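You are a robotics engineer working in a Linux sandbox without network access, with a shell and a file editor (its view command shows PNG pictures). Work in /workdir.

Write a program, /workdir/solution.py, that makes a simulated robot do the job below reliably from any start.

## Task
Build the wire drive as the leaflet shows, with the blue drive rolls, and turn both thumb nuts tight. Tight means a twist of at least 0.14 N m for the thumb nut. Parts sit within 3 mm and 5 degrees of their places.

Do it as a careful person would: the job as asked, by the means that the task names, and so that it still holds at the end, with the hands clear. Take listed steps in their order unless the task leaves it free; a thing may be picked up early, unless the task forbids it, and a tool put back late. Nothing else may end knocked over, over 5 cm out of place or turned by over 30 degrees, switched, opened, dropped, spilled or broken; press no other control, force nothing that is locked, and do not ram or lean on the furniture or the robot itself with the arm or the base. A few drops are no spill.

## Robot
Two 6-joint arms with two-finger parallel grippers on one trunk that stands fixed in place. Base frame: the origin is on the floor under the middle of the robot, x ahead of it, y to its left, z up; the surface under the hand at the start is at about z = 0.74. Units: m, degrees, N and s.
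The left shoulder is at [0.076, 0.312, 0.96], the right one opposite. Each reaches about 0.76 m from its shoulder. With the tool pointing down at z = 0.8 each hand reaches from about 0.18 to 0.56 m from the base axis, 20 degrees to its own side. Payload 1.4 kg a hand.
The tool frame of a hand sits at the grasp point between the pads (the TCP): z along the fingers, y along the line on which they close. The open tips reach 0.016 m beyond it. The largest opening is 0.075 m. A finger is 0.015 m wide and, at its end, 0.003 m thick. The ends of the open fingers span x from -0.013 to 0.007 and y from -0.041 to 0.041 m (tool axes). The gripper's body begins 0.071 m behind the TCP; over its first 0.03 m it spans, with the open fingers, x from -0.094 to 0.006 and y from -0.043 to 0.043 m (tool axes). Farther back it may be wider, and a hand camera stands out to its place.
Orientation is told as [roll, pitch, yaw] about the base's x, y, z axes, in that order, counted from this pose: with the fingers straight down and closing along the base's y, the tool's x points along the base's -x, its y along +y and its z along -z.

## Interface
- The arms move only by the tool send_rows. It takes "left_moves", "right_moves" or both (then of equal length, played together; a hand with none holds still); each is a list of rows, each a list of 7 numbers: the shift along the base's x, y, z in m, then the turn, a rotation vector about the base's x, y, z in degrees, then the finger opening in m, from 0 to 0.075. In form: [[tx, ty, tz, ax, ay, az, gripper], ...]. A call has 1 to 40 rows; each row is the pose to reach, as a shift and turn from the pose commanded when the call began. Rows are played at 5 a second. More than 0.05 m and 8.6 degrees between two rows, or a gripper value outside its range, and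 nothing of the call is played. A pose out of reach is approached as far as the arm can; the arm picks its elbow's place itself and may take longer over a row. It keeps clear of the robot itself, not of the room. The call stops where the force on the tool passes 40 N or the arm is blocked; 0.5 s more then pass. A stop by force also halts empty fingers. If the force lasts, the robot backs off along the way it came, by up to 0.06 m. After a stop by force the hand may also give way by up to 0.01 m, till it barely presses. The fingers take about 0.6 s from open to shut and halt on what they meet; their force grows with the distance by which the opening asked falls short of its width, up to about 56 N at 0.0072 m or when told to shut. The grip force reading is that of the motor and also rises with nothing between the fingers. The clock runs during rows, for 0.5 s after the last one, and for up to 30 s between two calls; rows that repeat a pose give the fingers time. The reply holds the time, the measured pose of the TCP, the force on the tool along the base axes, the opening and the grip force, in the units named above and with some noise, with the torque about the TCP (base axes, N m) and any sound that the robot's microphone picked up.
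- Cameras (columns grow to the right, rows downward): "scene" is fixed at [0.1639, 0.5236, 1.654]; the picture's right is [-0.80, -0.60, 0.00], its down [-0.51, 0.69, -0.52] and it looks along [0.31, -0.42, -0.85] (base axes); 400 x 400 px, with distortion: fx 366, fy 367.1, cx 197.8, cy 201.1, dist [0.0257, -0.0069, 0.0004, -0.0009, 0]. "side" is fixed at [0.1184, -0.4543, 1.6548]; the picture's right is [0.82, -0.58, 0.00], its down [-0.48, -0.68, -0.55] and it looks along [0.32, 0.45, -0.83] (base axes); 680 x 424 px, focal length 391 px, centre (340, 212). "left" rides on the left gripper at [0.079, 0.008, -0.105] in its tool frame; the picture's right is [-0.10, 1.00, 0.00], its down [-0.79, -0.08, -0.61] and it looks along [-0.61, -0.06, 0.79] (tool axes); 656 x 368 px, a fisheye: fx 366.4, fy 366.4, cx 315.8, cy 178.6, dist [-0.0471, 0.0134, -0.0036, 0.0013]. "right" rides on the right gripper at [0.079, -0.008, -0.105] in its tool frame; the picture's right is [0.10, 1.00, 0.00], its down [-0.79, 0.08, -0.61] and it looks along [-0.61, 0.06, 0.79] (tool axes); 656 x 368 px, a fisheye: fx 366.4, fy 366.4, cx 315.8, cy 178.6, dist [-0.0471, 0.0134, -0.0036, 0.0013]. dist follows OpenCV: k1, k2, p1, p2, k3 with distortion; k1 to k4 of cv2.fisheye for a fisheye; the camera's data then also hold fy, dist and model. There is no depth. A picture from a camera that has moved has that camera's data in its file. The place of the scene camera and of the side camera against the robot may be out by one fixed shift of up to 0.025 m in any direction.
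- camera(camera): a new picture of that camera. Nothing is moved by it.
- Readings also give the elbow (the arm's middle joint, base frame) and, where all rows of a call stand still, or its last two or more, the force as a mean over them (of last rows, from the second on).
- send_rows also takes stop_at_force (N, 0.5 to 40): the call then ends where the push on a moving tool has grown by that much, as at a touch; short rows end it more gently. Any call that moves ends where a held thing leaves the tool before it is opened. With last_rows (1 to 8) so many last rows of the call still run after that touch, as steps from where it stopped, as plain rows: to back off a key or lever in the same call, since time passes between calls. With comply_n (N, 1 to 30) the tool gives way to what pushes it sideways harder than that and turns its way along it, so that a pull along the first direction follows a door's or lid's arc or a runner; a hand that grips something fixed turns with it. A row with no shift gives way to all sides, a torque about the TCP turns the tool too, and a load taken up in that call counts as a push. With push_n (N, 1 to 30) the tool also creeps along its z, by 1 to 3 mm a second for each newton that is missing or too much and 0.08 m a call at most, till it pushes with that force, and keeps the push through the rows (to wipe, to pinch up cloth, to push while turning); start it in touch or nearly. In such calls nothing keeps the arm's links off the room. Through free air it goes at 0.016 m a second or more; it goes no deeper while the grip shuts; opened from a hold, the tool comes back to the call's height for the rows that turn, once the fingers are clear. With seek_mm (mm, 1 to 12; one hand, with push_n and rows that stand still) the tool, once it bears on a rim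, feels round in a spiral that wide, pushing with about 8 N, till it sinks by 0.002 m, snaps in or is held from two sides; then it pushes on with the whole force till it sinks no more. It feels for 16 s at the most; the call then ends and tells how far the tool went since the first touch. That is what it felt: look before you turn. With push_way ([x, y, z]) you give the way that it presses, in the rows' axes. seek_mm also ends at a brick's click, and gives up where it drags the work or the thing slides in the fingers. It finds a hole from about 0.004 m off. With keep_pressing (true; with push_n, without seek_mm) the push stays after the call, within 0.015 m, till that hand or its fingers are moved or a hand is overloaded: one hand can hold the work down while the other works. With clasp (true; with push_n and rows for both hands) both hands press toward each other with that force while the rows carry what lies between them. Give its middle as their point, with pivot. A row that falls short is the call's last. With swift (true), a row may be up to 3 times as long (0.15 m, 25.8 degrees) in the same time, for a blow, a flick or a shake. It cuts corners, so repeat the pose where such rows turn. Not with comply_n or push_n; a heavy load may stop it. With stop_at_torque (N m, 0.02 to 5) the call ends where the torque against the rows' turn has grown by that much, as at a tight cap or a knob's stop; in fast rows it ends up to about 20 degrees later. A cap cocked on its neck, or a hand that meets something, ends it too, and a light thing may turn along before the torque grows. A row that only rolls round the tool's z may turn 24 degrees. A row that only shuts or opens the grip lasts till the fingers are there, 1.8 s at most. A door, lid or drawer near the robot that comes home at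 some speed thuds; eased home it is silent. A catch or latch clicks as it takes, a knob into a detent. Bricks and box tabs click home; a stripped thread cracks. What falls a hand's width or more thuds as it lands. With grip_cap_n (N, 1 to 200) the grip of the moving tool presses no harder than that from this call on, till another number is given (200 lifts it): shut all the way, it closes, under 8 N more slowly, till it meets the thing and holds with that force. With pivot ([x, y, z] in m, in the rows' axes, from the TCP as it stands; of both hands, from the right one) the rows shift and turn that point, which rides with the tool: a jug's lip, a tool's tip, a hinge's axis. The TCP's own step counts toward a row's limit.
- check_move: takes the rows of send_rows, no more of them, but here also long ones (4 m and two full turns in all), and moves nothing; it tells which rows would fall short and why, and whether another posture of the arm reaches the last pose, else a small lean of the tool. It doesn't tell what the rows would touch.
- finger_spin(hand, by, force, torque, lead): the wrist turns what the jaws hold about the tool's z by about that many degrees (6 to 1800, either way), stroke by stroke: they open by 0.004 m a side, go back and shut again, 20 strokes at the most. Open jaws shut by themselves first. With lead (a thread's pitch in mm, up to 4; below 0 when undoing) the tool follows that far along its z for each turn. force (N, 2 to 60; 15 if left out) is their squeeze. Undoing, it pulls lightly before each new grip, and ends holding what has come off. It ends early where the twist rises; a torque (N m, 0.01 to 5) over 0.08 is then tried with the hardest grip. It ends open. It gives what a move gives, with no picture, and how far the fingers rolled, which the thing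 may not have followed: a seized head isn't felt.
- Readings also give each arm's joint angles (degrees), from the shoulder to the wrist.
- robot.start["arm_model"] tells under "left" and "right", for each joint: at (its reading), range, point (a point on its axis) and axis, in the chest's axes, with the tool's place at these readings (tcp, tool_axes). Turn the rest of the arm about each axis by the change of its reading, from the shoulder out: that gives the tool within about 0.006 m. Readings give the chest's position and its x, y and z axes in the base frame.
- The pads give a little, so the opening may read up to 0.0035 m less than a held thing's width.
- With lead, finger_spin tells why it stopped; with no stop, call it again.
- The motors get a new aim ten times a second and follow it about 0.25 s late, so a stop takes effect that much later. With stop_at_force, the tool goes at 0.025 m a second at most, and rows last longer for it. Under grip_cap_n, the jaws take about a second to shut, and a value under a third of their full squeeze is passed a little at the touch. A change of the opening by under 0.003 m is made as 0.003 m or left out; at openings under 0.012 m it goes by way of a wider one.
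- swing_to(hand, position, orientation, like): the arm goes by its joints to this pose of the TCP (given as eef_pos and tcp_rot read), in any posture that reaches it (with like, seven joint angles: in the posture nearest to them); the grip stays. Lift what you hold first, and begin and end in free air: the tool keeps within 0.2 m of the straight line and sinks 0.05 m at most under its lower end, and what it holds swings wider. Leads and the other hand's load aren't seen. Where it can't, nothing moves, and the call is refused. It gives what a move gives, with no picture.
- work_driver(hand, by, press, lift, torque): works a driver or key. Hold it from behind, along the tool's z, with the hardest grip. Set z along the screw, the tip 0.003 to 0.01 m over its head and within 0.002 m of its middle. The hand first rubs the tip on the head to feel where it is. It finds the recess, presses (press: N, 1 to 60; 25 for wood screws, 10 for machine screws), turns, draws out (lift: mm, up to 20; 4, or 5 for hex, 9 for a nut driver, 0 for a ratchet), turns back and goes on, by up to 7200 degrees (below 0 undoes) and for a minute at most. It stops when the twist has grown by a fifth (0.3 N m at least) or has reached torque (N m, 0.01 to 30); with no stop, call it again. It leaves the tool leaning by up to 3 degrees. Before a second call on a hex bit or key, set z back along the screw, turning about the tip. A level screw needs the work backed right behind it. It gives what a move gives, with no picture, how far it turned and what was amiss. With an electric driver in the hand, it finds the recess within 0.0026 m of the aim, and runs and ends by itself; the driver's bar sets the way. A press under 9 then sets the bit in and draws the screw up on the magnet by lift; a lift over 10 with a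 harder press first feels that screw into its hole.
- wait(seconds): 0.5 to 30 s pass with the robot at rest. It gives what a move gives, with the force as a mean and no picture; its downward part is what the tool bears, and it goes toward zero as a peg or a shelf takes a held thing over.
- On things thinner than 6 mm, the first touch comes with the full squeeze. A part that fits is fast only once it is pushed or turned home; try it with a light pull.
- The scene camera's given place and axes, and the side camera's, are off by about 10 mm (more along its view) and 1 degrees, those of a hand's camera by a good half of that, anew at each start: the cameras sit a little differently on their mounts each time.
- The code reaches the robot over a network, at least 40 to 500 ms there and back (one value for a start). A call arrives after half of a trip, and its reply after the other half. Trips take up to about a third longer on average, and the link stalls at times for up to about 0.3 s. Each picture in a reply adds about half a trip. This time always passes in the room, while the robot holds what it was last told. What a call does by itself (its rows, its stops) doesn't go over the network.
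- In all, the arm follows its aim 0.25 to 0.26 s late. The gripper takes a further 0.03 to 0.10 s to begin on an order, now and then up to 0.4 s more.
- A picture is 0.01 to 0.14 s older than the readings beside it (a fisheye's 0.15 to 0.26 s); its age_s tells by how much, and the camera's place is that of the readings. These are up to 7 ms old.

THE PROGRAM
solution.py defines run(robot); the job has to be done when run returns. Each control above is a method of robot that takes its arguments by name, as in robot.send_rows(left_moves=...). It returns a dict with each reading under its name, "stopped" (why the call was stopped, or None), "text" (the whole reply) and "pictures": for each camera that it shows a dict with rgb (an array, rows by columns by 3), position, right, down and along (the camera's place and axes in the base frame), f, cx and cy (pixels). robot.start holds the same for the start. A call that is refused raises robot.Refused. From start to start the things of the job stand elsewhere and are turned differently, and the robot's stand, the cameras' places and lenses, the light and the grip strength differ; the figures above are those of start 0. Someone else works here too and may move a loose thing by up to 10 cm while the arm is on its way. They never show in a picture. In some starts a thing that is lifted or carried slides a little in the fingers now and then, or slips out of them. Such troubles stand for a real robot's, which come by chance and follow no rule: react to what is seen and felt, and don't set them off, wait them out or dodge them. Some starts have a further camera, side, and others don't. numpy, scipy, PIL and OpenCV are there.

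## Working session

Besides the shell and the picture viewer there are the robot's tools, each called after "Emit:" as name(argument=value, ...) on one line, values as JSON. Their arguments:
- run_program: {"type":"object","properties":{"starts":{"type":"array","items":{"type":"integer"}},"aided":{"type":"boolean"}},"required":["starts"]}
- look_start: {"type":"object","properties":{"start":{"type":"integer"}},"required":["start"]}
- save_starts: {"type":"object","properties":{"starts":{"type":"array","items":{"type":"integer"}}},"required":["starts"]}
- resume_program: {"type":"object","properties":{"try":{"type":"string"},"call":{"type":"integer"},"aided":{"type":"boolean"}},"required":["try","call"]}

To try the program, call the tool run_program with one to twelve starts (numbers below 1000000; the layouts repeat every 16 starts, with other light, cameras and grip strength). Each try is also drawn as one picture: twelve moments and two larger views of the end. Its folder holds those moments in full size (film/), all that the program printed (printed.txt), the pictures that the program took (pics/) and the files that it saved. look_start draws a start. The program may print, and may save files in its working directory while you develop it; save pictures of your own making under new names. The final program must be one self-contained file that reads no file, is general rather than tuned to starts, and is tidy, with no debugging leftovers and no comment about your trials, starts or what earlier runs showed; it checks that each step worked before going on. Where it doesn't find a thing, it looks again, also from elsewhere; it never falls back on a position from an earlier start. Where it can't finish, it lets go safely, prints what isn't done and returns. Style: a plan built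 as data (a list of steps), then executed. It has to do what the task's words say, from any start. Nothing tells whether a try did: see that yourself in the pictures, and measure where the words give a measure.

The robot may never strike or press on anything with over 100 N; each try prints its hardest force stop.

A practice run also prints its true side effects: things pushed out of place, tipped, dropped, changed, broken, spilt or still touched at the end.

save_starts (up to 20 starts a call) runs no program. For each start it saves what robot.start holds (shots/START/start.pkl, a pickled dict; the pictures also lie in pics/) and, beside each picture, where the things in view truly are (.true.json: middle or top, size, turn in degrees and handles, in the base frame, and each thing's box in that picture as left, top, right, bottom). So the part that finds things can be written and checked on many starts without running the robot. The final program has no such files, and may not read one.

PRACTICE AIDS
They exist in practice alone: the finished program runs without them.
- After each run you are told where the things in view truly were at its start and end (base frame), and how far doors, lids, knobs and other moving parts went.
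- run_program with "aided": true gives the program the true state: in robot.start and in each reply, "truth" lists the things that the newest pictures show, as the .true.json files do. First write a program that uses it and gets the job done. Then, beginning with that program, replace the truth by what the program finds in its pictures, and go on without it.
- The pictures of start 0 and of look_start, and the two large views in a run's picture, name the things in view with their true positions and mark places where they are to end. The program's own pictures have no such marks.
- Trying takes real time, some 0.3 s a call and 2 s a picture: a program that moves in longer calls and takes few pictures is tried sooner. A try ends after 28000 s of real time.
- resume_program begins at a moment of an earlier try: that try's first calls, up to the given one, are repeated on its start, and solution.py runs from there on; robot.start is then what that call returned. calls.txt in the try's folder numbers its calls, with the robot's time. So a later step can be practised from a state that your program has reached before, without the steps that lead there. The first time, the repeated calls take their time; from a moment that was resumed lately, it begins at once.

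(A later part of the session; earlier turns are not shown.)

```bash
cd /workdir; cat src/i_grips.py; sed -n 1,133p src/c_parts.py | grep -n -A14 "def nut_shape\|def tensioner_shape\|def roll_shape"; cat dev/t_fallen.py; cat dev/t_crop.py; cat dev/faults.py
```

```text
# ---------------------------------------------------------------- choosing arm and grip

TILTS = (-24, -16, -8, 0, 8, 16, 24, 28, 32, 36, 40, 44, 48, 52, 56, 60, 64)
PICKING_GAP, TIGHT_GAP, PLACING_GAP = 14, 9, 7
START_TURN = 25


class Grip:
    """The tool's pose in an upright part's frame. Grips of one style differ only by a turn that the part doesn't show."""

    slanted = False

    def __init__(self, kind, closing, tilt, floor):
        self.frame, self.width, self.flat = shift(*kind.hold, floor + 3), kind.widths[closing], kind.flat
        tool = pointing(closing, tilt)
        tips, pad = apply(tool, ((7, 0, TIP), (-3, 0, TIP))), apply(tool, (1, 0, 12))
        self.tool = shift(*(kind.hold - pad[:2]), floor - tips[:, 2].min()) @ tool
        self.closing, self.tilt = closing, tilt
        self.style = (tilt, floor, 0 if kind.round else closing)
        self.cost = ((tilt - 10) / 22) ** 2 + (floor - kind.floors[0]) / 6


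def raised(tool, rise, slanted):
    """The tool lifted by this much; slanted, it first backs off along its fingers."""
    back = min(rise / -tool[2, 2], 45) * slanted
    return shift(z=rise + back * tool[2, 2]) @ tool @ shift(z=-back)


def clearance(kind, grip, gap):
    """How far the fingers stay from the part when they are open by this gap."""
    return kind.shape.distance(apply(grip.tool, hand_cloud(round(grip.width + gap)))).min()


def headroom(kind, grip, downs, gap):
    """How far the hand stays over the table when the part rests with one of these directions down, less a margin for its body."""
    cloud = hand_cloud(round(grip.width + gap))
    return (downs @ kind.shape.skin.T).max(-1) - (downs @ apply(grip.tool, cloud).T + 4 * (cloud[:, 2] < -20)).max(-1)


@functools.lru_cache(maxsize=None)
def grips_of(kind):
    grips = [Grip(kind, *choice) for choice in itertools.product(kind.widths, TILTS, kind.floors)]
    return [grip for grip in grips if headroom(kind, grip, np.array(UPRIGHT), 5) > 1
            and min(clearance(kind, grip, gap) for gap in (5, PICKING_GAP)) > 0.9]


def strain(arm, tool):
    """How awkward this pose is for the arm: 0 is easy, from 1 on it is out of bounds."""
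    q, (low, high) = arm.angles(tool), arm.chain.range.T
    stretch = (34 - arm.spare(q)) / (34 - LEAST_BEND)
    if stretch >= 1:
        return stretch
    margin = min(np.r_[np.delete(angles - low, 2), high - angles].min() for angles in (q, arm.readings(q)))
    wrist = apply(tool, arm.chain.wrist) - arm.chain.base
    return max(0.0, stretch, (22 - margin) / 18, (260 - norm(wrist[:2])) / 100)


def effort(arm, tool):
    worst, q = strain(arm, tool), arm.angles(tool)
    return math.inf if worst >= 1 else 3 * worst ** 2 + (q[5] / 110) ** 2 + (max(0, 75 - arm.chain.bend(q)) / 70) ** 2


def cost_of(bench, arm, tool, opening, without, slanted=False):
    """The effort of this pose, and more where the hand comes near to something, there or on its way up."""
    cost = effort(arm, tool)
    if cost == math.inf:
        return cost
    cloud = arm.cloud(opening)
    tools = [raised(tool, rise, slanted) for rise in (0, 6, 12, 25)] + [arm.drawn_in(raised(tool, rise, slanted)) for rise in (50, 90)]
    room = bench.room(np.vstack([apply(t, cloud) for t in tools]), without, 7.0)
    return math.inf if room < 0.8 else cost + (7 - room) ** 2 / 10


def blindness(bench, thing, place, eye):
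    """The share of the thing that other things would hide from this eye."""
    points = apply(place, thing.kind.shape.skin[::9])
    hidden = np.zeros(len(points), bool)
    for shape, where in bench.solids(thing):
        hidden |= shape.hides(apply(inv(where), eye), apply(inv(where), points))
    return hidden.mean()


def cost_at(bench, arm, thing, place, grip, gap):
    """The cost of holding the thing at this place: more where the camera can't see it, or such a grip has failed."""
    tool = place @ grip.tool
    cost = cost_of(bench, arm, tool, grip.width + gap, thing, grip.slanted)
    if cost < math.inf:
        cost += 4 * blindness(bench, thing, place, (tool @ arm.mount)[:3, 3]) ** 2
        cost += sum(1.5 for other, tried in thing.failures if other is arm and angle(tool @ inv(tried)) < 25)
    return cost


def holds(bench, thing, place, gap):
    """The arms and grips that can hold the thing at this place, as (cost, arm, grip), best first.

    On the plate the elbow has to be well bent, also while a nut is turned: a stretched arm follows badly.
    """
    options = []
    for arm, grip in itertools.product(bench.arms, grips_of(thing.kind)):
        cost = cost_at(bench, arm, thing, place, grip, gap) + grip.cost / 2
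        if cost < math.inf:
            if gap == PLACING_GAP:
                tools = [place @ turn("z", a) @ grip.tool for a in ((-START_TURN, START_TURN) if thing.kind is NUT else (0,))]
                cost += max(max(0, 39 - arm.chain.bend(arm.angles(t))) ** 2 / 60 + 20 * (strain(arm, t) >= 1) for t in tools)
            options.append((cost, arm, grip))
    return sorted(options, key=lambda option: option[0])


class Way:
    """One carry: this arm, open by the gap, takes the thing with this grip and brings it to the end, which is its seat if final."""

    def __init__(self, cost, arm, grip, gap, thing, end, final=True):
        self.cost, self.arm, self.grip, self.gap, self.thing, self.end, self.final = cost, arm, grip, gap, thing, end, final


def direct_ways(thing, end, takes, puts, gap):
    best = {(arm, grip.style): (cost, grip) for cost, arm, grip in reversed(puts)}
    return [Way(cost + best[arm, grip.style][0], arm, grip, gap, thing, end @ turn("z", best[arm, grip.style][1].closing - grip.closing))
            for cost, arm, grip in takes if (arm, grip.style) in best]


def free_points(bench, thing):
    """Points on bare mat where the thing would be well clear of all else, and the hand clear of the arms' board."""
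    around = 34 + thing.kind.shape.radius
    ring = np.array([(r * math.cos(a), r * math.sin(a), 6) for r in np.linspace(0, around, 5) for a in np.arange(24) * math.pi / 12])
    return [point for point in bench.bare if bench.room(point + ring, thing) > 2 and PLATFORM.distance(point[None] + (0, 0, 125))[0] > 75]


def relay_ways(bench, thing, takes, puts, gap):
    """Ways to set the thing down where one of the grips in puts can take it up again."""
    def varied(options):
        return list({(arm, grip.tilt, grip.closing // 90): (cost, arm, grip) for cost, arm, grip in reversed(options[:80])}.values())

    def best(options, place):
        return min(((cost + effort(arm, place @ grip.tool), cost, arm, grip) for cost, arm, grip in options), key=lambda o: o[0])

    takes, puts = (sorted(varied(options), key=lambda o: o[0])[:8] for options in (takes, puts))
    places = [pose(point, upright(thing.place)) @ turn("z", yaw) @ thing.kind.resting(UPRIGHT)
              for point in free_points(bench, thing) for yaw in range(0, 360, 45)]
    legs = sorted(((best(takes, place), best(puts, place), place) for place in places),
                  key=lambda leg: leg[0][0] + leg[1][0] + norm(leg[2][:2, 3] - thing.place[:2, 3]) / 500)
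    return [Way(sum(cost + cost_of(bench, arm, place @ grip.tool, grip.width + gap, thing) for _, cost, arm, grip in (first, last)),
                first[2], first[3], gap, thing, place, False) for first, last, place in legs[:20]]


def easiest(ways):
    return min((way for way in ways if way.cost < math.inf), key=lambda way: way.cost, default=None)


def usual_way(bench, things, seat, relay, gap):
    """The easiest way to bring one of these upright things to the seat, by way of the mat where that is much easier; or None."""
    ways, options = [], []
    for thing in things:
        takes, puts = holds(bench, thing, thing.place, gap), holds(bench, thing, seat, PLACING_GAP)
        ways += direct_ways(thing, seat, takes, puts, gap)
        options += [(thing, takes, puts)] * bool(takes and puts)
    least = min((way.cost for way in ways), default=math.inf)
    for thing, takes, puts in options:
        if least == math.inf or relay and takes[0][0] + puts[0][0] + 2.5 < least:
            ways += [way for way in relay_ways(bench, thing, takes, puts, gap) if way.cost + 2.5 < least]
    return easiest(ways)
53:def roll_shape():
54-    s = Shape(1.2)
55-    s.cylinder((0, 0, 0.3), 19.95, 11.3)
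56-    s.ring((0, 0, 11.6), 11.35)
57-    for z in (4.85, 7.15):
58-        s.ring((0, 0, z), 19.95)
59-    return s.done()
60-
61-
62:def nut_shape():
63-    s = Shape(0.9)
64-    s.cylinder((0, 0, 0.3), 13.1, 14.5)
65-    s.ring((0, 0, 14.8), 4.5)
66-    return s.done()
67-
68-
69-def middle_guide_shape():
70-    s = Shape(1.2)
71-    s.box((-11.85, 11.85), (-6.87, 6.87), (0.2, 33.8))
72-    return s.done()
73-
74-
75-def inlet_guide_shape():
76-    s = Shape(1.2)
--
110:def tensioner_shape():
111-    s = Shape(1.2)
112-    s.cylinder((0, 0, 0.3), 8.1, 23.3)
113-    s.ring((0, 0, 23.6), 3.35)
114-    s.cylinder((0, 7, 12), 2.2, 28, "y", rims=())
115-    s.cylinder((0, 35, 12), 6.3, 5.5, "y")
116-    s.cylinder((0, 40.5, 12), 11.55, 22.8, "y")
117-    return s.done()
118-
119-
120-def leaflet_shape():
121-    """The sheet leans back from the x axis, on a flat foot."""
122-    s = Shape(8.0)
123-    sheet = np.array([(-210, 0, 0), (210, 0, 0), (210, 134, 265), (-210, 134, 265)], float)
124-    s.loop(sheet)
from t_way import *
import lib as L
L.LOG=lambda *a:None
CASES=[('053_start249',SMALL_GEAR,(333,73),149,270),('053_start250',LARGE_GEAR,(337,28),135,156),('053_start243',LEFT_ARM,(190,-14),120,330),('052_start202',RIGHT_ARM,(624,252),615,645),('053_start240',RIGHT_ARM,(271,49),175,200),('053_start241',LEFT_ARM,(242,-36),150,175)]
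def views_of(run,xy,lo,hi):
    f='/workdir/v/fv_%s.pkl'%run
    if os.path.exists(f): return pickle.load(open(f,'rb'))
    P=plate_of(int(run.split('start')[1])%16);vs=[]
    for g in sorted(glob.glob(f'/workdir/runs/{run}/pics/*t.json')):
        n=int(os.path.basename(g)[:3])
        if not lo<=n<=hi: continue
        v=loadview(g[:-5]);q=apply(inv(v.frame),(*xy,750))
        if not(q[2]>0 and v.inside(v.pixels(q),25)): continue
        if v.inside(v.project(P[:3,3]),-30):
            r=plate_in(v,P)
            if r.score>0.3 and r.length>200: v.frame=P@inv(r.place)@v.frame;vs.append(v);continue
        v.lone=True;vs.append(v)
    pickle.dump((P,vs),open(f,'wb'));return P,vs
if __name__=='__main__':
  ims=[];ls=[]
  for run,k,xy,lo,hi in CASES:
    P,vs=views_of(run,xy,lo,hi);good=[v for v in vs if not hasattr(v,'lone')] or vs[-3:]
    print(run,len(vs),len(good));S=Survey(good,P,[(PLATE,P)]);keep=k.shape.usual
    for under in (False,True):
        sh=k.shape;pts,tan=sh.points,sh.tangents
        if not under: sh.points,sh.tangents=pts[:keep],tan[:keep]
        res=[t for d in (UPRIGHT,*FALLS[k]) if (t:=S.identify(k,np.array([*xy,740.]),d))]
        print('  ',under,' '.join('%.2f%s'%(t.score,(-t.place[2,:3]).round(1)) for t in sorted(res,key=lambda t:-t.score)[:4]))
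        if res and under:
            t=max(res,key=lambda t:t.score)
            for i in S.best_views(t.middle,2): ims.append(draw(good[i],[(k.shape,t.place)],3,(110,100)));ls.append(run)
        sh.points,sh.tangents=pts,tan
  mont('/workdir/v/a.png',ims,6,ls)
from lib import *
# usage: run x y z lo hi
run=sys.argv[1];P=np.array(list(map(float,sys.argv[2:5])));lo,hi=int(sys.argv[5]),int(sys.argv[6])
out=[]
for f in sorted(glob.glob(f'/workdir/runs/{run}/pics/*.json')):
    n=int(os.path.basename(f)[:3])
    if not lo<=n<=hi or not f.endswith(('left.json','right.json')): continue
    v=loadview(f[:-5]);q=apply(inv(v.frame),P);px=v.pixels(q)
    if q[2]>0 and v.inside(px,20): out.append((norm(q),n,cv2.resize(cv2.getRectSubPix(v.rgb[:,:,::-1].copy(),(130,130),tuple(map(float,px))),None,fx=2.4,fy=2.4,interpolation=cv2.INTER_CUBIC)[::-1,::-1]))
out=sorted(out,key=lambda o:o[0])[:int(sys.argv[7])]
mont(sys.argv[8],[o[2] for o in out],6,['%d d%.0f'%(o[1],o[0]) for o in out])
"""Practice only: drops parts at some start numbers so that their handling can be watched."""
from dbg import *
S=START[0];rng=np.random.default_rng(S)
CASES={260:('left tensioner','small gear'),261:('left pressure arm','left large gear'),262:('right pressure arm','left thumb nut'),263:('inlet guide','right tensioner'),
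       264:('middle guide','right pressure arm'),265:('right thumb nut','left pressure arm'),266:('right blue roll','inlet guide'),267:('right large gear','middle guide'),
       268:('small gear','right pressure arm'),269:('right tensioner','left blue roll'),270:(None,'small gear','right large gear')}
def over_plate(J,goal):
    B,arm=J.bench,J.arm
    for i in range(300):
        p=B.plate@shift(*(0.6*goal[:2,3]+rng.uniform((-30,-25),(30,25))),rng.uniform(46,62))@pose(axes=goal)@turn('z',rng.uniform(-25,25));t=p@inv(arm.load.held)
        if effort(arm,t)<5 and B.room(apply(t,arm.cloud(arm.opening+16,arm.load)))>5: return t
def over_mat(J,goal):
    B,arm,th=J.bench,J.arm,J.load.thing;here=J.held_place();mid=(here[:3,3]+B.plate[:3,3])/2
    pts=sorted(free_points(B,th),key=lambda p:norm(p-mid))[:6]
    for i in range(600):
        a=rng.uniform(0,6.3);p=pose(pts[rng.integers(len(pts))]+(0,0,rng.uniform(65,90)),rot(np.array([np.cos(a),np.sin(a),0])*np.radians(rng.uniform(35,70)))@(turn('z',rng.uniform(-40,40))@here)[:3,:3]);t=p@inv(arm.load.held)
        if effort(arm,t)<4 and t[2,2]<-0.5 and B.room(apply(t,arm.cloud(arm.opening+16,arm.load)))>15: return t
def setup():
    case=CASES.get(S,());todo={l:(over_mat if i else over_plate) for i,l in enumerate(case) if l};land0=L.Job.landings
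    def landings(J,step,goal):
        f=todo.pop(step.label,None);t=f and f(J,goal)
        if t is not None:
            arm=J.arm;J.bench.travel(arm,t);print('FAULT',f.__name__,step.label,J.held_place()[:3,3],'lean %.0f'%lean(J.held_place()));arm.grip(arm.opening+16);arm.update(arm.robot.wait(seconds=1));arm.opening=0
            raise Trouble('fault')
        return land0(J,step,goal)
    L.Job.landings=landings
def run(robot):
    setup();L.run(robot)
```

```bash
cd /workdir; cp -r src bak/src_8; grep -n "nut" runs/055_start262/out.txt | cut -c1-200 | head -70; cd dev; python3 t_crop.py 055_start260 631 3 775 300 2000 12 /workdir/v/a.png; python3 t_crop.py 055_start267 378 -78 775 300 2000 12 /workdir/v/b.png; cat t_way.py
```

```text
14:[79 162s] found thumb nut 0.74 [ 404.92 -164.58  742.23] 0.10 0.26
17:[79 162s] found thumb nut 0.69 [ 529.32 -240.7   742.09] 0.08 0.27
113:[181 432s] confirm thumb nut 0.95 0.76 [-4. -2.]
133:[199 476s] WAY left thumb nut [ 405. -165.] left 1.86 tilt 28 closing 300 3.5 gap 14 
134:[204 496s] confirm thumb nut 1.00 0.79 [-4.  0.]
135:[204 496s] spot thumb nut 30 0.48 [-3.43 -0.85 -0.51  0.08  0.88 -0.78]
137:[206 502s] spot thumb nut 16 0.52 [1.32 1.82 0.58 0.14 0.04 0.  ]
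140:[208 506s] spot thumb nut 16 0.51 [ 0.17 -0.08  0.29  0.13  0.08  0.  ]
143:[210 510s] spot thumb nut 16 0.53 [ 0.68  0.04 -0.56  0.2   0.08  0.  ]
146:[212 514s] spot thumb nut 16 0.54 [-0.69 -0.17  0.25  0.17  0.05  0.  ]
150:FAULT over_mat left thumb nut [ 466.46 -129.28  815.77] lean 38
151:start left thumb nut: fault
152:[228 550s] found thumb nut 0.54 [ 486.74 -115.86  752.98] 153.95 90.32
153:[233 563s] examine thumb nut 0.54 [ 479.39 -129.7   754.08] 89.26
154:[233 563s] WAY left thumb nut [ 529. -241.] right 2.02 tilt 28 closing 0 3.5 gap 14 
156:[238 580s] confirm thumb nut 1.00 0.85 [-4.  0.]
157:[238 580s] confirm thumb nut 1.00 0.83 [ 0. -2.]
158:[238 580s] spot thumb nut 30 0.52 [-3.33 -0.17 -0.85 -0.07  0.99 -0.1 ]
160:[240 586s] spot thumb nut 16 0.54 [ 0.34 -1.92  0.42  0.03  0.13 -0.  ]
171:[254 626s] DONE 5 start left thumb nut real 1062 cpu 80
172:[259 638s] INSPECT left thumb nut 0.43 [-0.21 -0.43  8.73 -0.25  0.16  0.  ]
198:[318 795s] INSPECT left thumb nut 0.47 [-0.19 -0.51  1.27 -0.46  0.19  0.  ]
199:[318 795s] DONE 6 tighten left thumb nut real 1312 cpu 82
200:[318 795s] WAY right thumb nut [ 479. -130.] right 4.86 PINCH [0. 0. 8.] 26 dir [-0.11  0.63  0.77] across 0.18 along -0.62 down [ 0.    1.   -0.01] > [-0.04  0.26  0.96] gap 11 RELAY [303. -10.] 
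202:[323 815s] confirm thumb nut 0.80 0.71 [ 0. -2.]
203:[323 815s] spot thumb nut 30 0.42 [0.51 0.78 0.22 0.67 0.67 0.01]
205:[325 822s] spot thumb nut 16 0.25 [ 0.75 -0.07  0.41  0.75  0.25  0.  ]
211:[343 862s] found thumb nut 0.67 [310.57 -10.57 740.67] -0.00 0.00
212:[343 862s] WAY right thumb nut [311. -11.] left 1.22 tilt 16 closing 135 3.5 gap 14 
213:[348 877s] confirm thumb nut 1.00 0.86 [0. 0.]
214:[348 877s] spot thumb nut 30 0.40 [ 0.77  0.28  0.74  0.08 -0.21 -0.21]
216:[350 882s] spot thumb nut 16 0.38 [-0.87 -1.09  0.17 -0.06 -0.07 -0.  ]
276:[406 1081s] DONE 7 start right thumb nut real 1800 cpu 102
277:[410 1086s] INSPECT right thumb nut 0.20 [-0.35  0.66  2.79 -0.04 -0.17 -0.  ]
278:tighten right thumb nut: the right thumb nut is not on the plate
279:[419 1105s] found thumb nut 0.01 [541.43 -37.92 757.94] -13.13 89.16
280:[440 1144s] STRAY thumb nut 0.26 [485.02  20.61 821.84] down [-0.41  0.88  0.24]
281:[444 1162s] found thumb nut 0.16 [527.91 -28.87 750.64] 179.26 90.71
282:[469 1210s] found thumb nut 0.10 [133.3  351.71 755.76] 88.89 88.97
283:[503 1275s] found thumb nut 0.09 [125.86 374.06 738.78] 0.45 0.79
284:tighten right thumb nut: no thumb nut was found
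285:[511 1292s] found thumb nut 0.03 [543.54 -39.77 759.17] -60.11 89.23
286:[532 1331s] STRAY thumb nut 0.24 [495.9   19.   816.24] down [ 0.    0.99 -0.12]
287:[536 1358s] found thumb nut 0.16 [526.01 -29.09 750.71] -178.58 89.41
288:[561 1408s] found thumb nut -0.01 [523.39 -38.38 749.06] -13.60 90.59
289:[595 1473s] found thumb nut 0.10 [132.75 364.32 756.83] 75.10 89.13
290:tighten right thumb nut: no thumb nut was found
291:[603 1491s] found thumb nut 0.09 [556.54 -31.27 745.8 ] -0.23 0.97
292:[624 1530s] STRAY thumb nut 0.25 [496.7  18.9 815.6] down [-0.26  0.96  0.1 ]
293:[628 1556s] found thumb nut -0.04 [539.86 -22.03 747.03] 0.31 1.25
295:[654 1607s] found thumb nut 0.15 [121.94 457.1  744.88] -0.22 0.93
297:[689 1672s] found thumb nut 0.14 [539.76 -28.85 750.3 ] -179.97 90.12
298:tighten right thumb nut: no thumb nut was found
299:[697 1689s] found thumb nut 0.05 [544.16 -39.74 759.35] -59.29 89.20
300:[718 1729s] STRAY thumb nut 0.25 [496.36  19.02 815.81] down [-0.34  0.93  0.12]
301:[722 1751s] found thumb nut 0.13 [537.39 -29.08 750.24] -179.98 90.15
302:[747 1801s] found thumb nut 0.15 [537.39 -29.08 750.24] -179.99 90.15
303:[781 1864s] found thumb nut 0.13 [537.39 -29.08 750.24] -179.99 90.15
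304:tighten right thumb nut: no thumb nut was found
305:[789 1879s] found thumb nut 0.10 [548.03 -21.63 745.41] 0.42 1.03
306:[810 1918s] STRAY thumb nut 0.25 [495.49  18.61 816.41] down [-0.01  0.99 -0.14]
307:[814 1940s] found thumb nut 0.17 [525.88 -28.88 750.7 ] 179.69 90.26
308:[839 1989s] found thumb nut 0.19 [121.87 457.43 745.85] -0.04 1.10
309:[873 2053s] found thumb nut 0.19 [121.87 457.43 745.85] -0.04 1.10
310:tighten right thumb nut: no thumb nut was found
311:[881 2070s] found thumb nut 0.03 [545.55 -38.24 759.53] -58.96 89.47
312:[902 2109s] STRAY thumb nut 0.24 [495.03  17.96 816.3 ] down [-0.58  0.82  0.02]
313:[906 2126s] found thumb nut 0.15 [525.89 -29.4  750.71] -179.76 90.03
315:[932 2177s] found thumb nut 0.09 [539.03 -44.25 750.17] 1.98 89.80
316:[966 2240s] found thumb nut 0.11 [132.78 381.99 757.67] 74.26 89.23
from t_plan import *
def leaflet_of(s):
    for k in (s%16,s%16+32):
        for f in glob.glob(f'/workdir/shots/{k}/pics/*.true.json'):
            for t in json.load(open(f))['things']:
                if t['name']=='leaflet':
                    T=pose(np.array(t['centre'])*1000,turn('z',t['yaw']))@shift(0,-96+7,0);T[2,3]=740;return T
def things_of(s):
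    out={}
    for k in (s%16,s%16+32):
        for t in truth_of(k): out.setdefault(tuple(t.place[:2,3].round()),t)
    P=plate_of(s)
    for t in out.values():
        if t.kind in(BLUE_ROLL,YELLOW_ROLL): t.kind=YELLOW_ROLL if min(norm(apply(P,(x,y,-50))-t.place[:3,3]) for x,y in ((265,-40),(190,35)))<3 else BLUE_ROLL
    return list(out.values())
def bench_of(s):
    d=startpkl(s);B=Bench([Arm(None,n,d) for n in ('left','right')]);B.plate=plate_of(s);B.loose=things_of(s);B.leaflet=leaflet_of(s)
    B.bare=apply(B.plate,[(x,y,TABLE) for x in range(-280,281,40) for y in range(-160,161,40)]);return B
if __name__=='__main__':
  for s in map(int,sys.argv[1:]):
    B=bench_of(s);t0=time.time();out=[]
    for st in PLAN:
        if st.action=='tighten': continue
        k=st.kind;o=''
        for relay in (True,False):
            w=best_way(B,[t for t in B.loose if t.kind is k],B.plate@st.seat@turn('z',st.swing),relay)
            if w is None: o+='NONE';break
            o+='%s%d:%.0f>%.0f(%.1f) '%(w.arm.side[0],w.grip.tilt,w.arm.angles(w.thing.place@w.grip.tool)[2],w.arm.angles(w.end@w.grip.tool)[2],w.cost)
            if w.final: B.loose.remove(w.thing);break
            w.thing.place=w.end
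        B.fitted[st.label]=Thing(k,st.seat);out.append(''.join(x[0] for x in st.label.split()).upper()+' '+o)
    print(s,'%.0fs'%(time.time()-t0),'| '.join(out))
```

View /workdir/v/a.png

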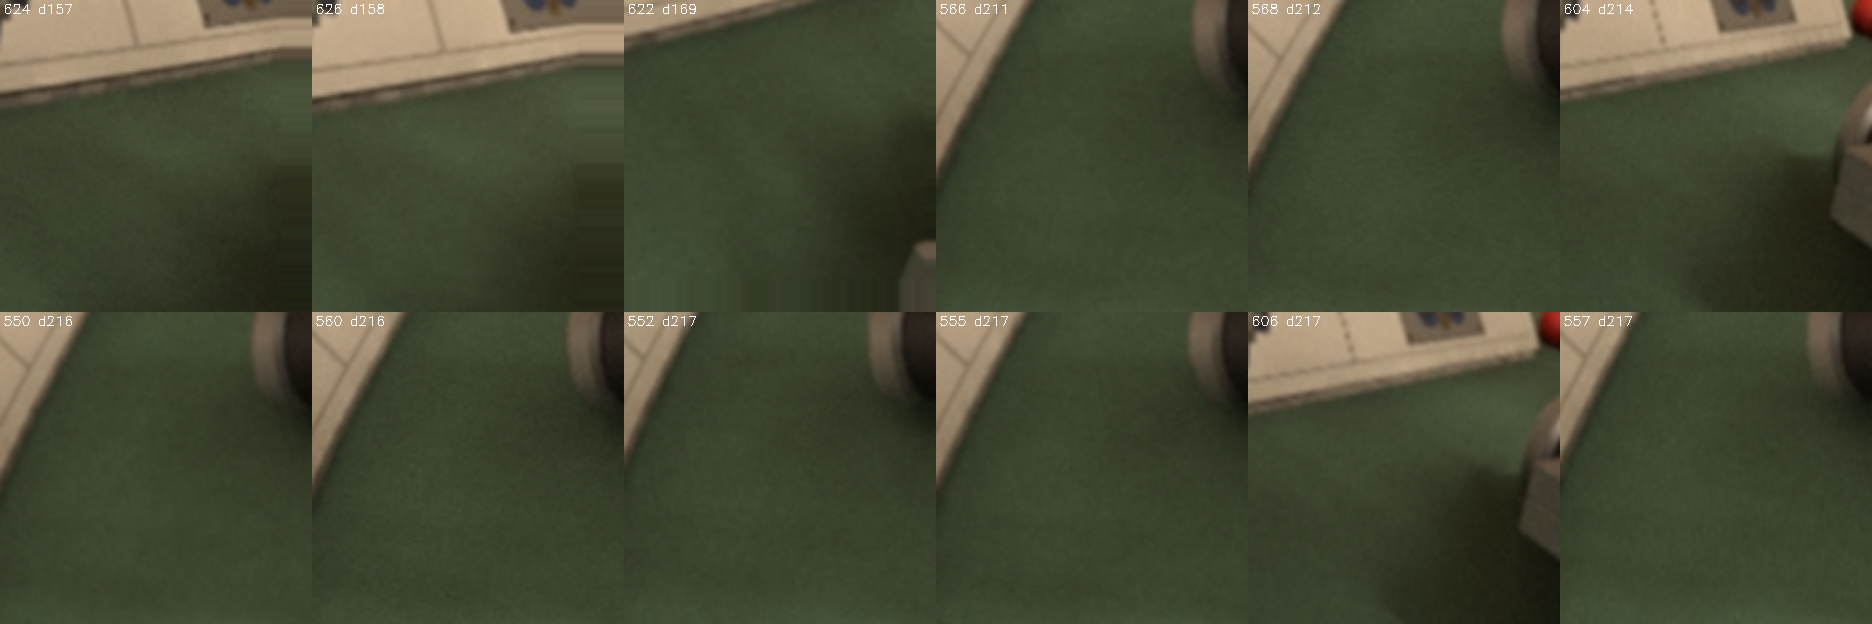

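```bash
cd /workdir/dev; python3 t_crop.py 055_start262 310 -10 748 330 352 6 /workdir/v/c.png; python3 t_crop.py 055_start262 405 -165 748 20 212 6 /workdir/v/d.png;python3 t_crop.py 055_start262 529 -241 748 20 240 6 /workdir/v/e.png;python3 t_crop.py 055_start262 483 19 818 396 440 6 /workdir/v/f.png; python3 -c "
import cv2,numpy as np
ims=[cv2.imread('/workdir/v/%s.png'%n) for n in 'cdef'];w=max(i.shape[1] for i in ims)
cv2.imwrite('/workdir/v/g.png',np.vstack([np.pad(i,((0,0),(0,w-i.shape[1]),(0,0))) for i in ims]))"; sed -n 208,278p ../runs/055_start262/out.txt | cut -c1-150
```

```text
[330 834s] sight 0.16 [ 0.07 -1.05  0.19 -0.1   0.02 -0.  ] slid 0.18 plate [ 0.74 -0.19 -0.76] 
[331 838s] settled right [-0.14  0.14  0.39 -0.92 -0.7   0.1 ] [ 0.07  0.13 -0.68  0.87  0.03 -0.04] 67.79
[332 841s] lower [-0.69 -3.43  1.22  1.03  0.21 -0.31]
[343 862s] found thumb nut 0.67 [310.57 -10.57 740.67] -0.00 0.00
[343 862s] WAY right thumb nut [311. -11.] left 1.22 tilt 16 closing 135 3.5 gap 14 
[348 877s] confirm thumb nut 1.00 0.86 [0. 0.]
[348 877s] spot thumb nut 30 0.40 [ 0.77  0.28  0.74  0.08 -0.21 -0.21]
[349 882s] settled left [ 0.19  0.17  0.12 -0.43 -0.1  -0.47] [-0.01 -0.02 -0.35  0.34  0.04 -0.05] 93.12
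[350 882s] spot thumb nut 16 0.38 [-0.87 -1.09  0.17 -0.06 -0.07 -0.  ]
[350 882s] at grasp [-0.37 -0.08 -1.21]
[351 884s] closed 24.20 26
[355 892s] sight 0.37 [-0.1   0.16  0.01 -0.38 -0.33 -0.  ] slid 0.38 plate [-1.54  1.74 -0.26] 
[356 896s] settled left [ 0.08 -0.61  1.28 -0.83  0.09 -0.23] [ 0.06  0.04 -0.31  0.19  0.01 -0.21] 40.70
[357 896s] sight 0.36 [ 0.04 -0.08  0.05  0.11  0.08  0.  ] slid 0.37 plate [-0.67  1.63  0.27] 
[358 900s] settled left [ 0.01 -0.23 -0.18  0.05 -0.09 -0.33] [ 0.09 -0.17  0.28 -0.13  0.04 -0.29] 43.89
[358 900s] felt from [-4.11  0.26  9.03]
[359 909s] felt to 0.00 7.80 [-1.51 -0.62  2.7 ]
[361 914s] sight 0.35 [ 0.08  0.    0.05 -0.1  -0.11 -0.  ] slid 0.36 plate [ 0.76 -0.17  1.08] 
[361 914s] height 13.73 [ 4.76 -1.49 11.71]
[362 919s] settled left [-0.01 -0.57  0.17  0.11  0.12  0.04] [ 0.09 -0.25  0.22 -0.11  0.   -0.41] 42.46
[363 919s] sight 0.32 [-0.25  0.13 -0.18 -0.06  0.02  0.  ] slid 0.35 plate [0.24 1.32 0.82] 
[364 923s] settled left [ 0.06 -0.22  0.35 -0.53 -0.18 -0.11] [ 0.09 -0.46  0.28 -0.07  0.05 -0.39] 43.58
[364 923s] felt from [-3.47  1.34 11.42]
[365 932s] felt to 0.25 7.80 [-1.13  1.19  5.3 ]
[367 936s] sight 0.34 [ 0.27 -0.18  0.17  0.1  -0.01 -0.  ] slid 0.36 plate [ 0.32 -0.22  0.9 ] 
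[367 936s] height 14.43 [ 3.66 -1.69 12.63]
[368 942s] settled left [-0.04 -0.07  0.    0.07  0.06 -0.21] [ 0.11 -0.53  0.4  -0.26 -0.02 -0.43] 42.58
[369 942s] sight 0.32 [-0.15  0.15 -0.12 -0.    0.06  0.  ] slid 0.33 plate [-0.04  1.3   0.66] 
[370 946s] settled left [ 0.06  0.39 -0.42  0.12  0.06  0.11] [ 0.1  -0.56  0.41 -0.23  0.   -0.51] 43.95
[370 946s] felt from [-2.63  0.2  13.17]
[371 954s] felt to -0.23 7.80 [-0.64 -0.91  2.56]
[373 959s] sight 0.32 [ 0.13 -0.09  0.05 -0.04 -0.04 -0.  ] slid 0.34 plate [ 0.42 -0.04  0.75] 
[373 959s] height 17.65 [ 5.4  -2.38 15.06]
[374 965s] settled left [-0.14 -0.18 -0.15 -0.   -0.2  -0.29] [ 0.12 -0.42  0.26 -0.19  0.02 -0.47] 42.98
[375 965s] sight 0.36 [-0.08  0.08 -0.04 -0.01  0.03 -0.  ] slid 0.37 plate [0.04 1.21 0.46] 
[376 969s] settled left [ 0.1  -0.04 -0.01 -0.   -0.07 -0.06] [ 0.07 -0.48  0.21 -0.19 -0.05 -0.57] 43.54
[376 969s] felt from [-1.79  0.22 11.49]
[377 978s] felt to -0.87 7.80 [-0.97 -0.88  3.69]
[379 982s] sight 0.32 [ 0.11 -0.1   0.04  0.06 -0.07 -0.  ] slid 0.33 plate [0.19 0.09 0.97] 
[379 982s] height 15.08 [ 5.66 -1.53 12.79]
[380 988s] settled left [-0.05 -0.22  0.16 -0.1   0.    0.07] [ 0.1  -0.5   0.21 -0.19 -0.07 -0.59] 42.22
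[381 988s] sight 0.33 [-0.2   0.16 -0.18 -0.05  0.09  0.  ] slid 0.34 plate [-0.18  1.03  0.16] 
[382 992s] settled left [ 0.05  0.06  0.2  -0.13  0.09 -0.05] [ 0.08 -0.57  0.26 -0.23 -0.07 -0.57] 43.18
[382 992s] felt from [-0.7   1.26 13.23]
[383 1000s] felt to 1.09 7.80 [-0.87  0.61  2.45]
[385 1005s] sight 0.32 [ 0.16 -0.14  0.15  0.09 -0.08 -0.  ] slid 0.33 plate [0.15 0.49 0.86] 
[385 1005s] height 18.48 [ 5.96 -3.47 15.26]
[386 1010s] settled left [ 0.01  0.21 -0.13 -0.11  0.02 -0.04] [ 0.1  -0.55  0.33 -0.27 -0.04 -0.58] 42.33
[387 1010s] sight 0.34 [ 0.02 -0.07 -0.02 -0.05  0.18  0.  ] slid 0.35 plate [0.96 0.61 0.46] 
[388 1014s] settled left [ 0.05  0.43 -0.34  0.13  0.09 -0.06] [ 0.11 -0.48  0.29 -0.31 -0.03 -0.6 ] 43.02
[388 1014s] felt from [-1.    0.41 13.94]
[389 1023s] felt to 0.24 7.80 [3.6  0.95 8.28]
[391 1028s] sight 0.31 [ 0.    0.05 -0.01 -0.06 -0.15 -0.  ] slid 0.32 plate [ 0.41 -0.05  0.63] 
[391 1028s] height 17.63 [ 4.76 -3.62 14.62]
[392 1033s] settled left [ 0.05 -0.47  0.75 -0.61 -0.07 -0.06] [ 0.13 -0.33  0.17 -0.27  0.   -0.62] 41.88
[393 1033s] sight 0.33 [-0.08  0.06 -0.07 -0.02 -0.03  0.  ] slid 0.35 plate [-0.25  1.28  0.34] 
[394 1037s] settled left [-0.11 -0.2   0.13  0.1   0.03  0.21] [ 0.14 -0.49  0.44 -0.48 -0.02 -0.64] 43.72
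[394 1037s] felt from [-1.83 -2.98 10.76]
[395 1046s] felt to -2.14 7.80 [-0.95 -0.53  2.68]
[397 1051s] sight 0.32 [ 0.03 -0.01 -0.    0.15  0.03 -0.  ] slid 0.34 plate [0.02 0.13 0.83] 
[397 1051s] height 16.79 [ 5.46 -2.85 13.99]
[398 1056s] settled left [ 0.04  0.23 -0.34  0.23 -0.02  0.16] [ 0.11 -0.56  0.49 -0.44 -0.01 -0.56] 42.69
[399 1056s] sight 0.35 [-0.02 -0.07  0.01 -0.05  0.02  0.  ] slid 0.36 plate [-0.17  1.34  0.43] 
[400 1060s] settled left [-0.03  0.36  0.22 -0.15  0.03 -0.03] [ 0.12 -0.48  0.37 -0.36 -0.02 -0.51] 43.12
[400 1060s] felt from [-0.65  0.93 15.92]
[401 1069s] felt to 1.28 7.80 [0.72 1.75 8.22]
[403 1074s] sight 0.31 [ 0.01  0.07 -0.08 -0.16 -0.19 -0.  ] slid 0.32 plate [0.76 0.62 0.54] 
[403 1074s] height 8.39 [ 0.88 -0.34  7.98]
[406 1081s] DONE 7 start right thumb nut real 1800 cpu 102
[410 1086s] INSPECT right thumb nut 0.20 [-0.35  0.66  2.79 -0.04 -0.17 -0.  ]
tighten right thumb nut: the right thumb nut is not on the plateTraceback (most recent call last):
  File "/workdir/dev/t_crop.py", line 11, in <module>
    mont(sys.argv[8],[o[2] for o in out],6,['%d d%.0f'%(o[1],o[0]) for o in out])
    ~~~~^^^^^^^^^^^^^^^^^^^^^^^^^^^^^^^^^^^^^^^^^^^^^^^^^^^^^^^^^^^^^^^^^^^^^^^^^
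  File "/workdir/dev/lib.py", line 24, in mont
    h=max(i.shape[0] for i in ims);w=max(i.shape[1] for i in ims)
ValueError: max() iterable argument is empty
```

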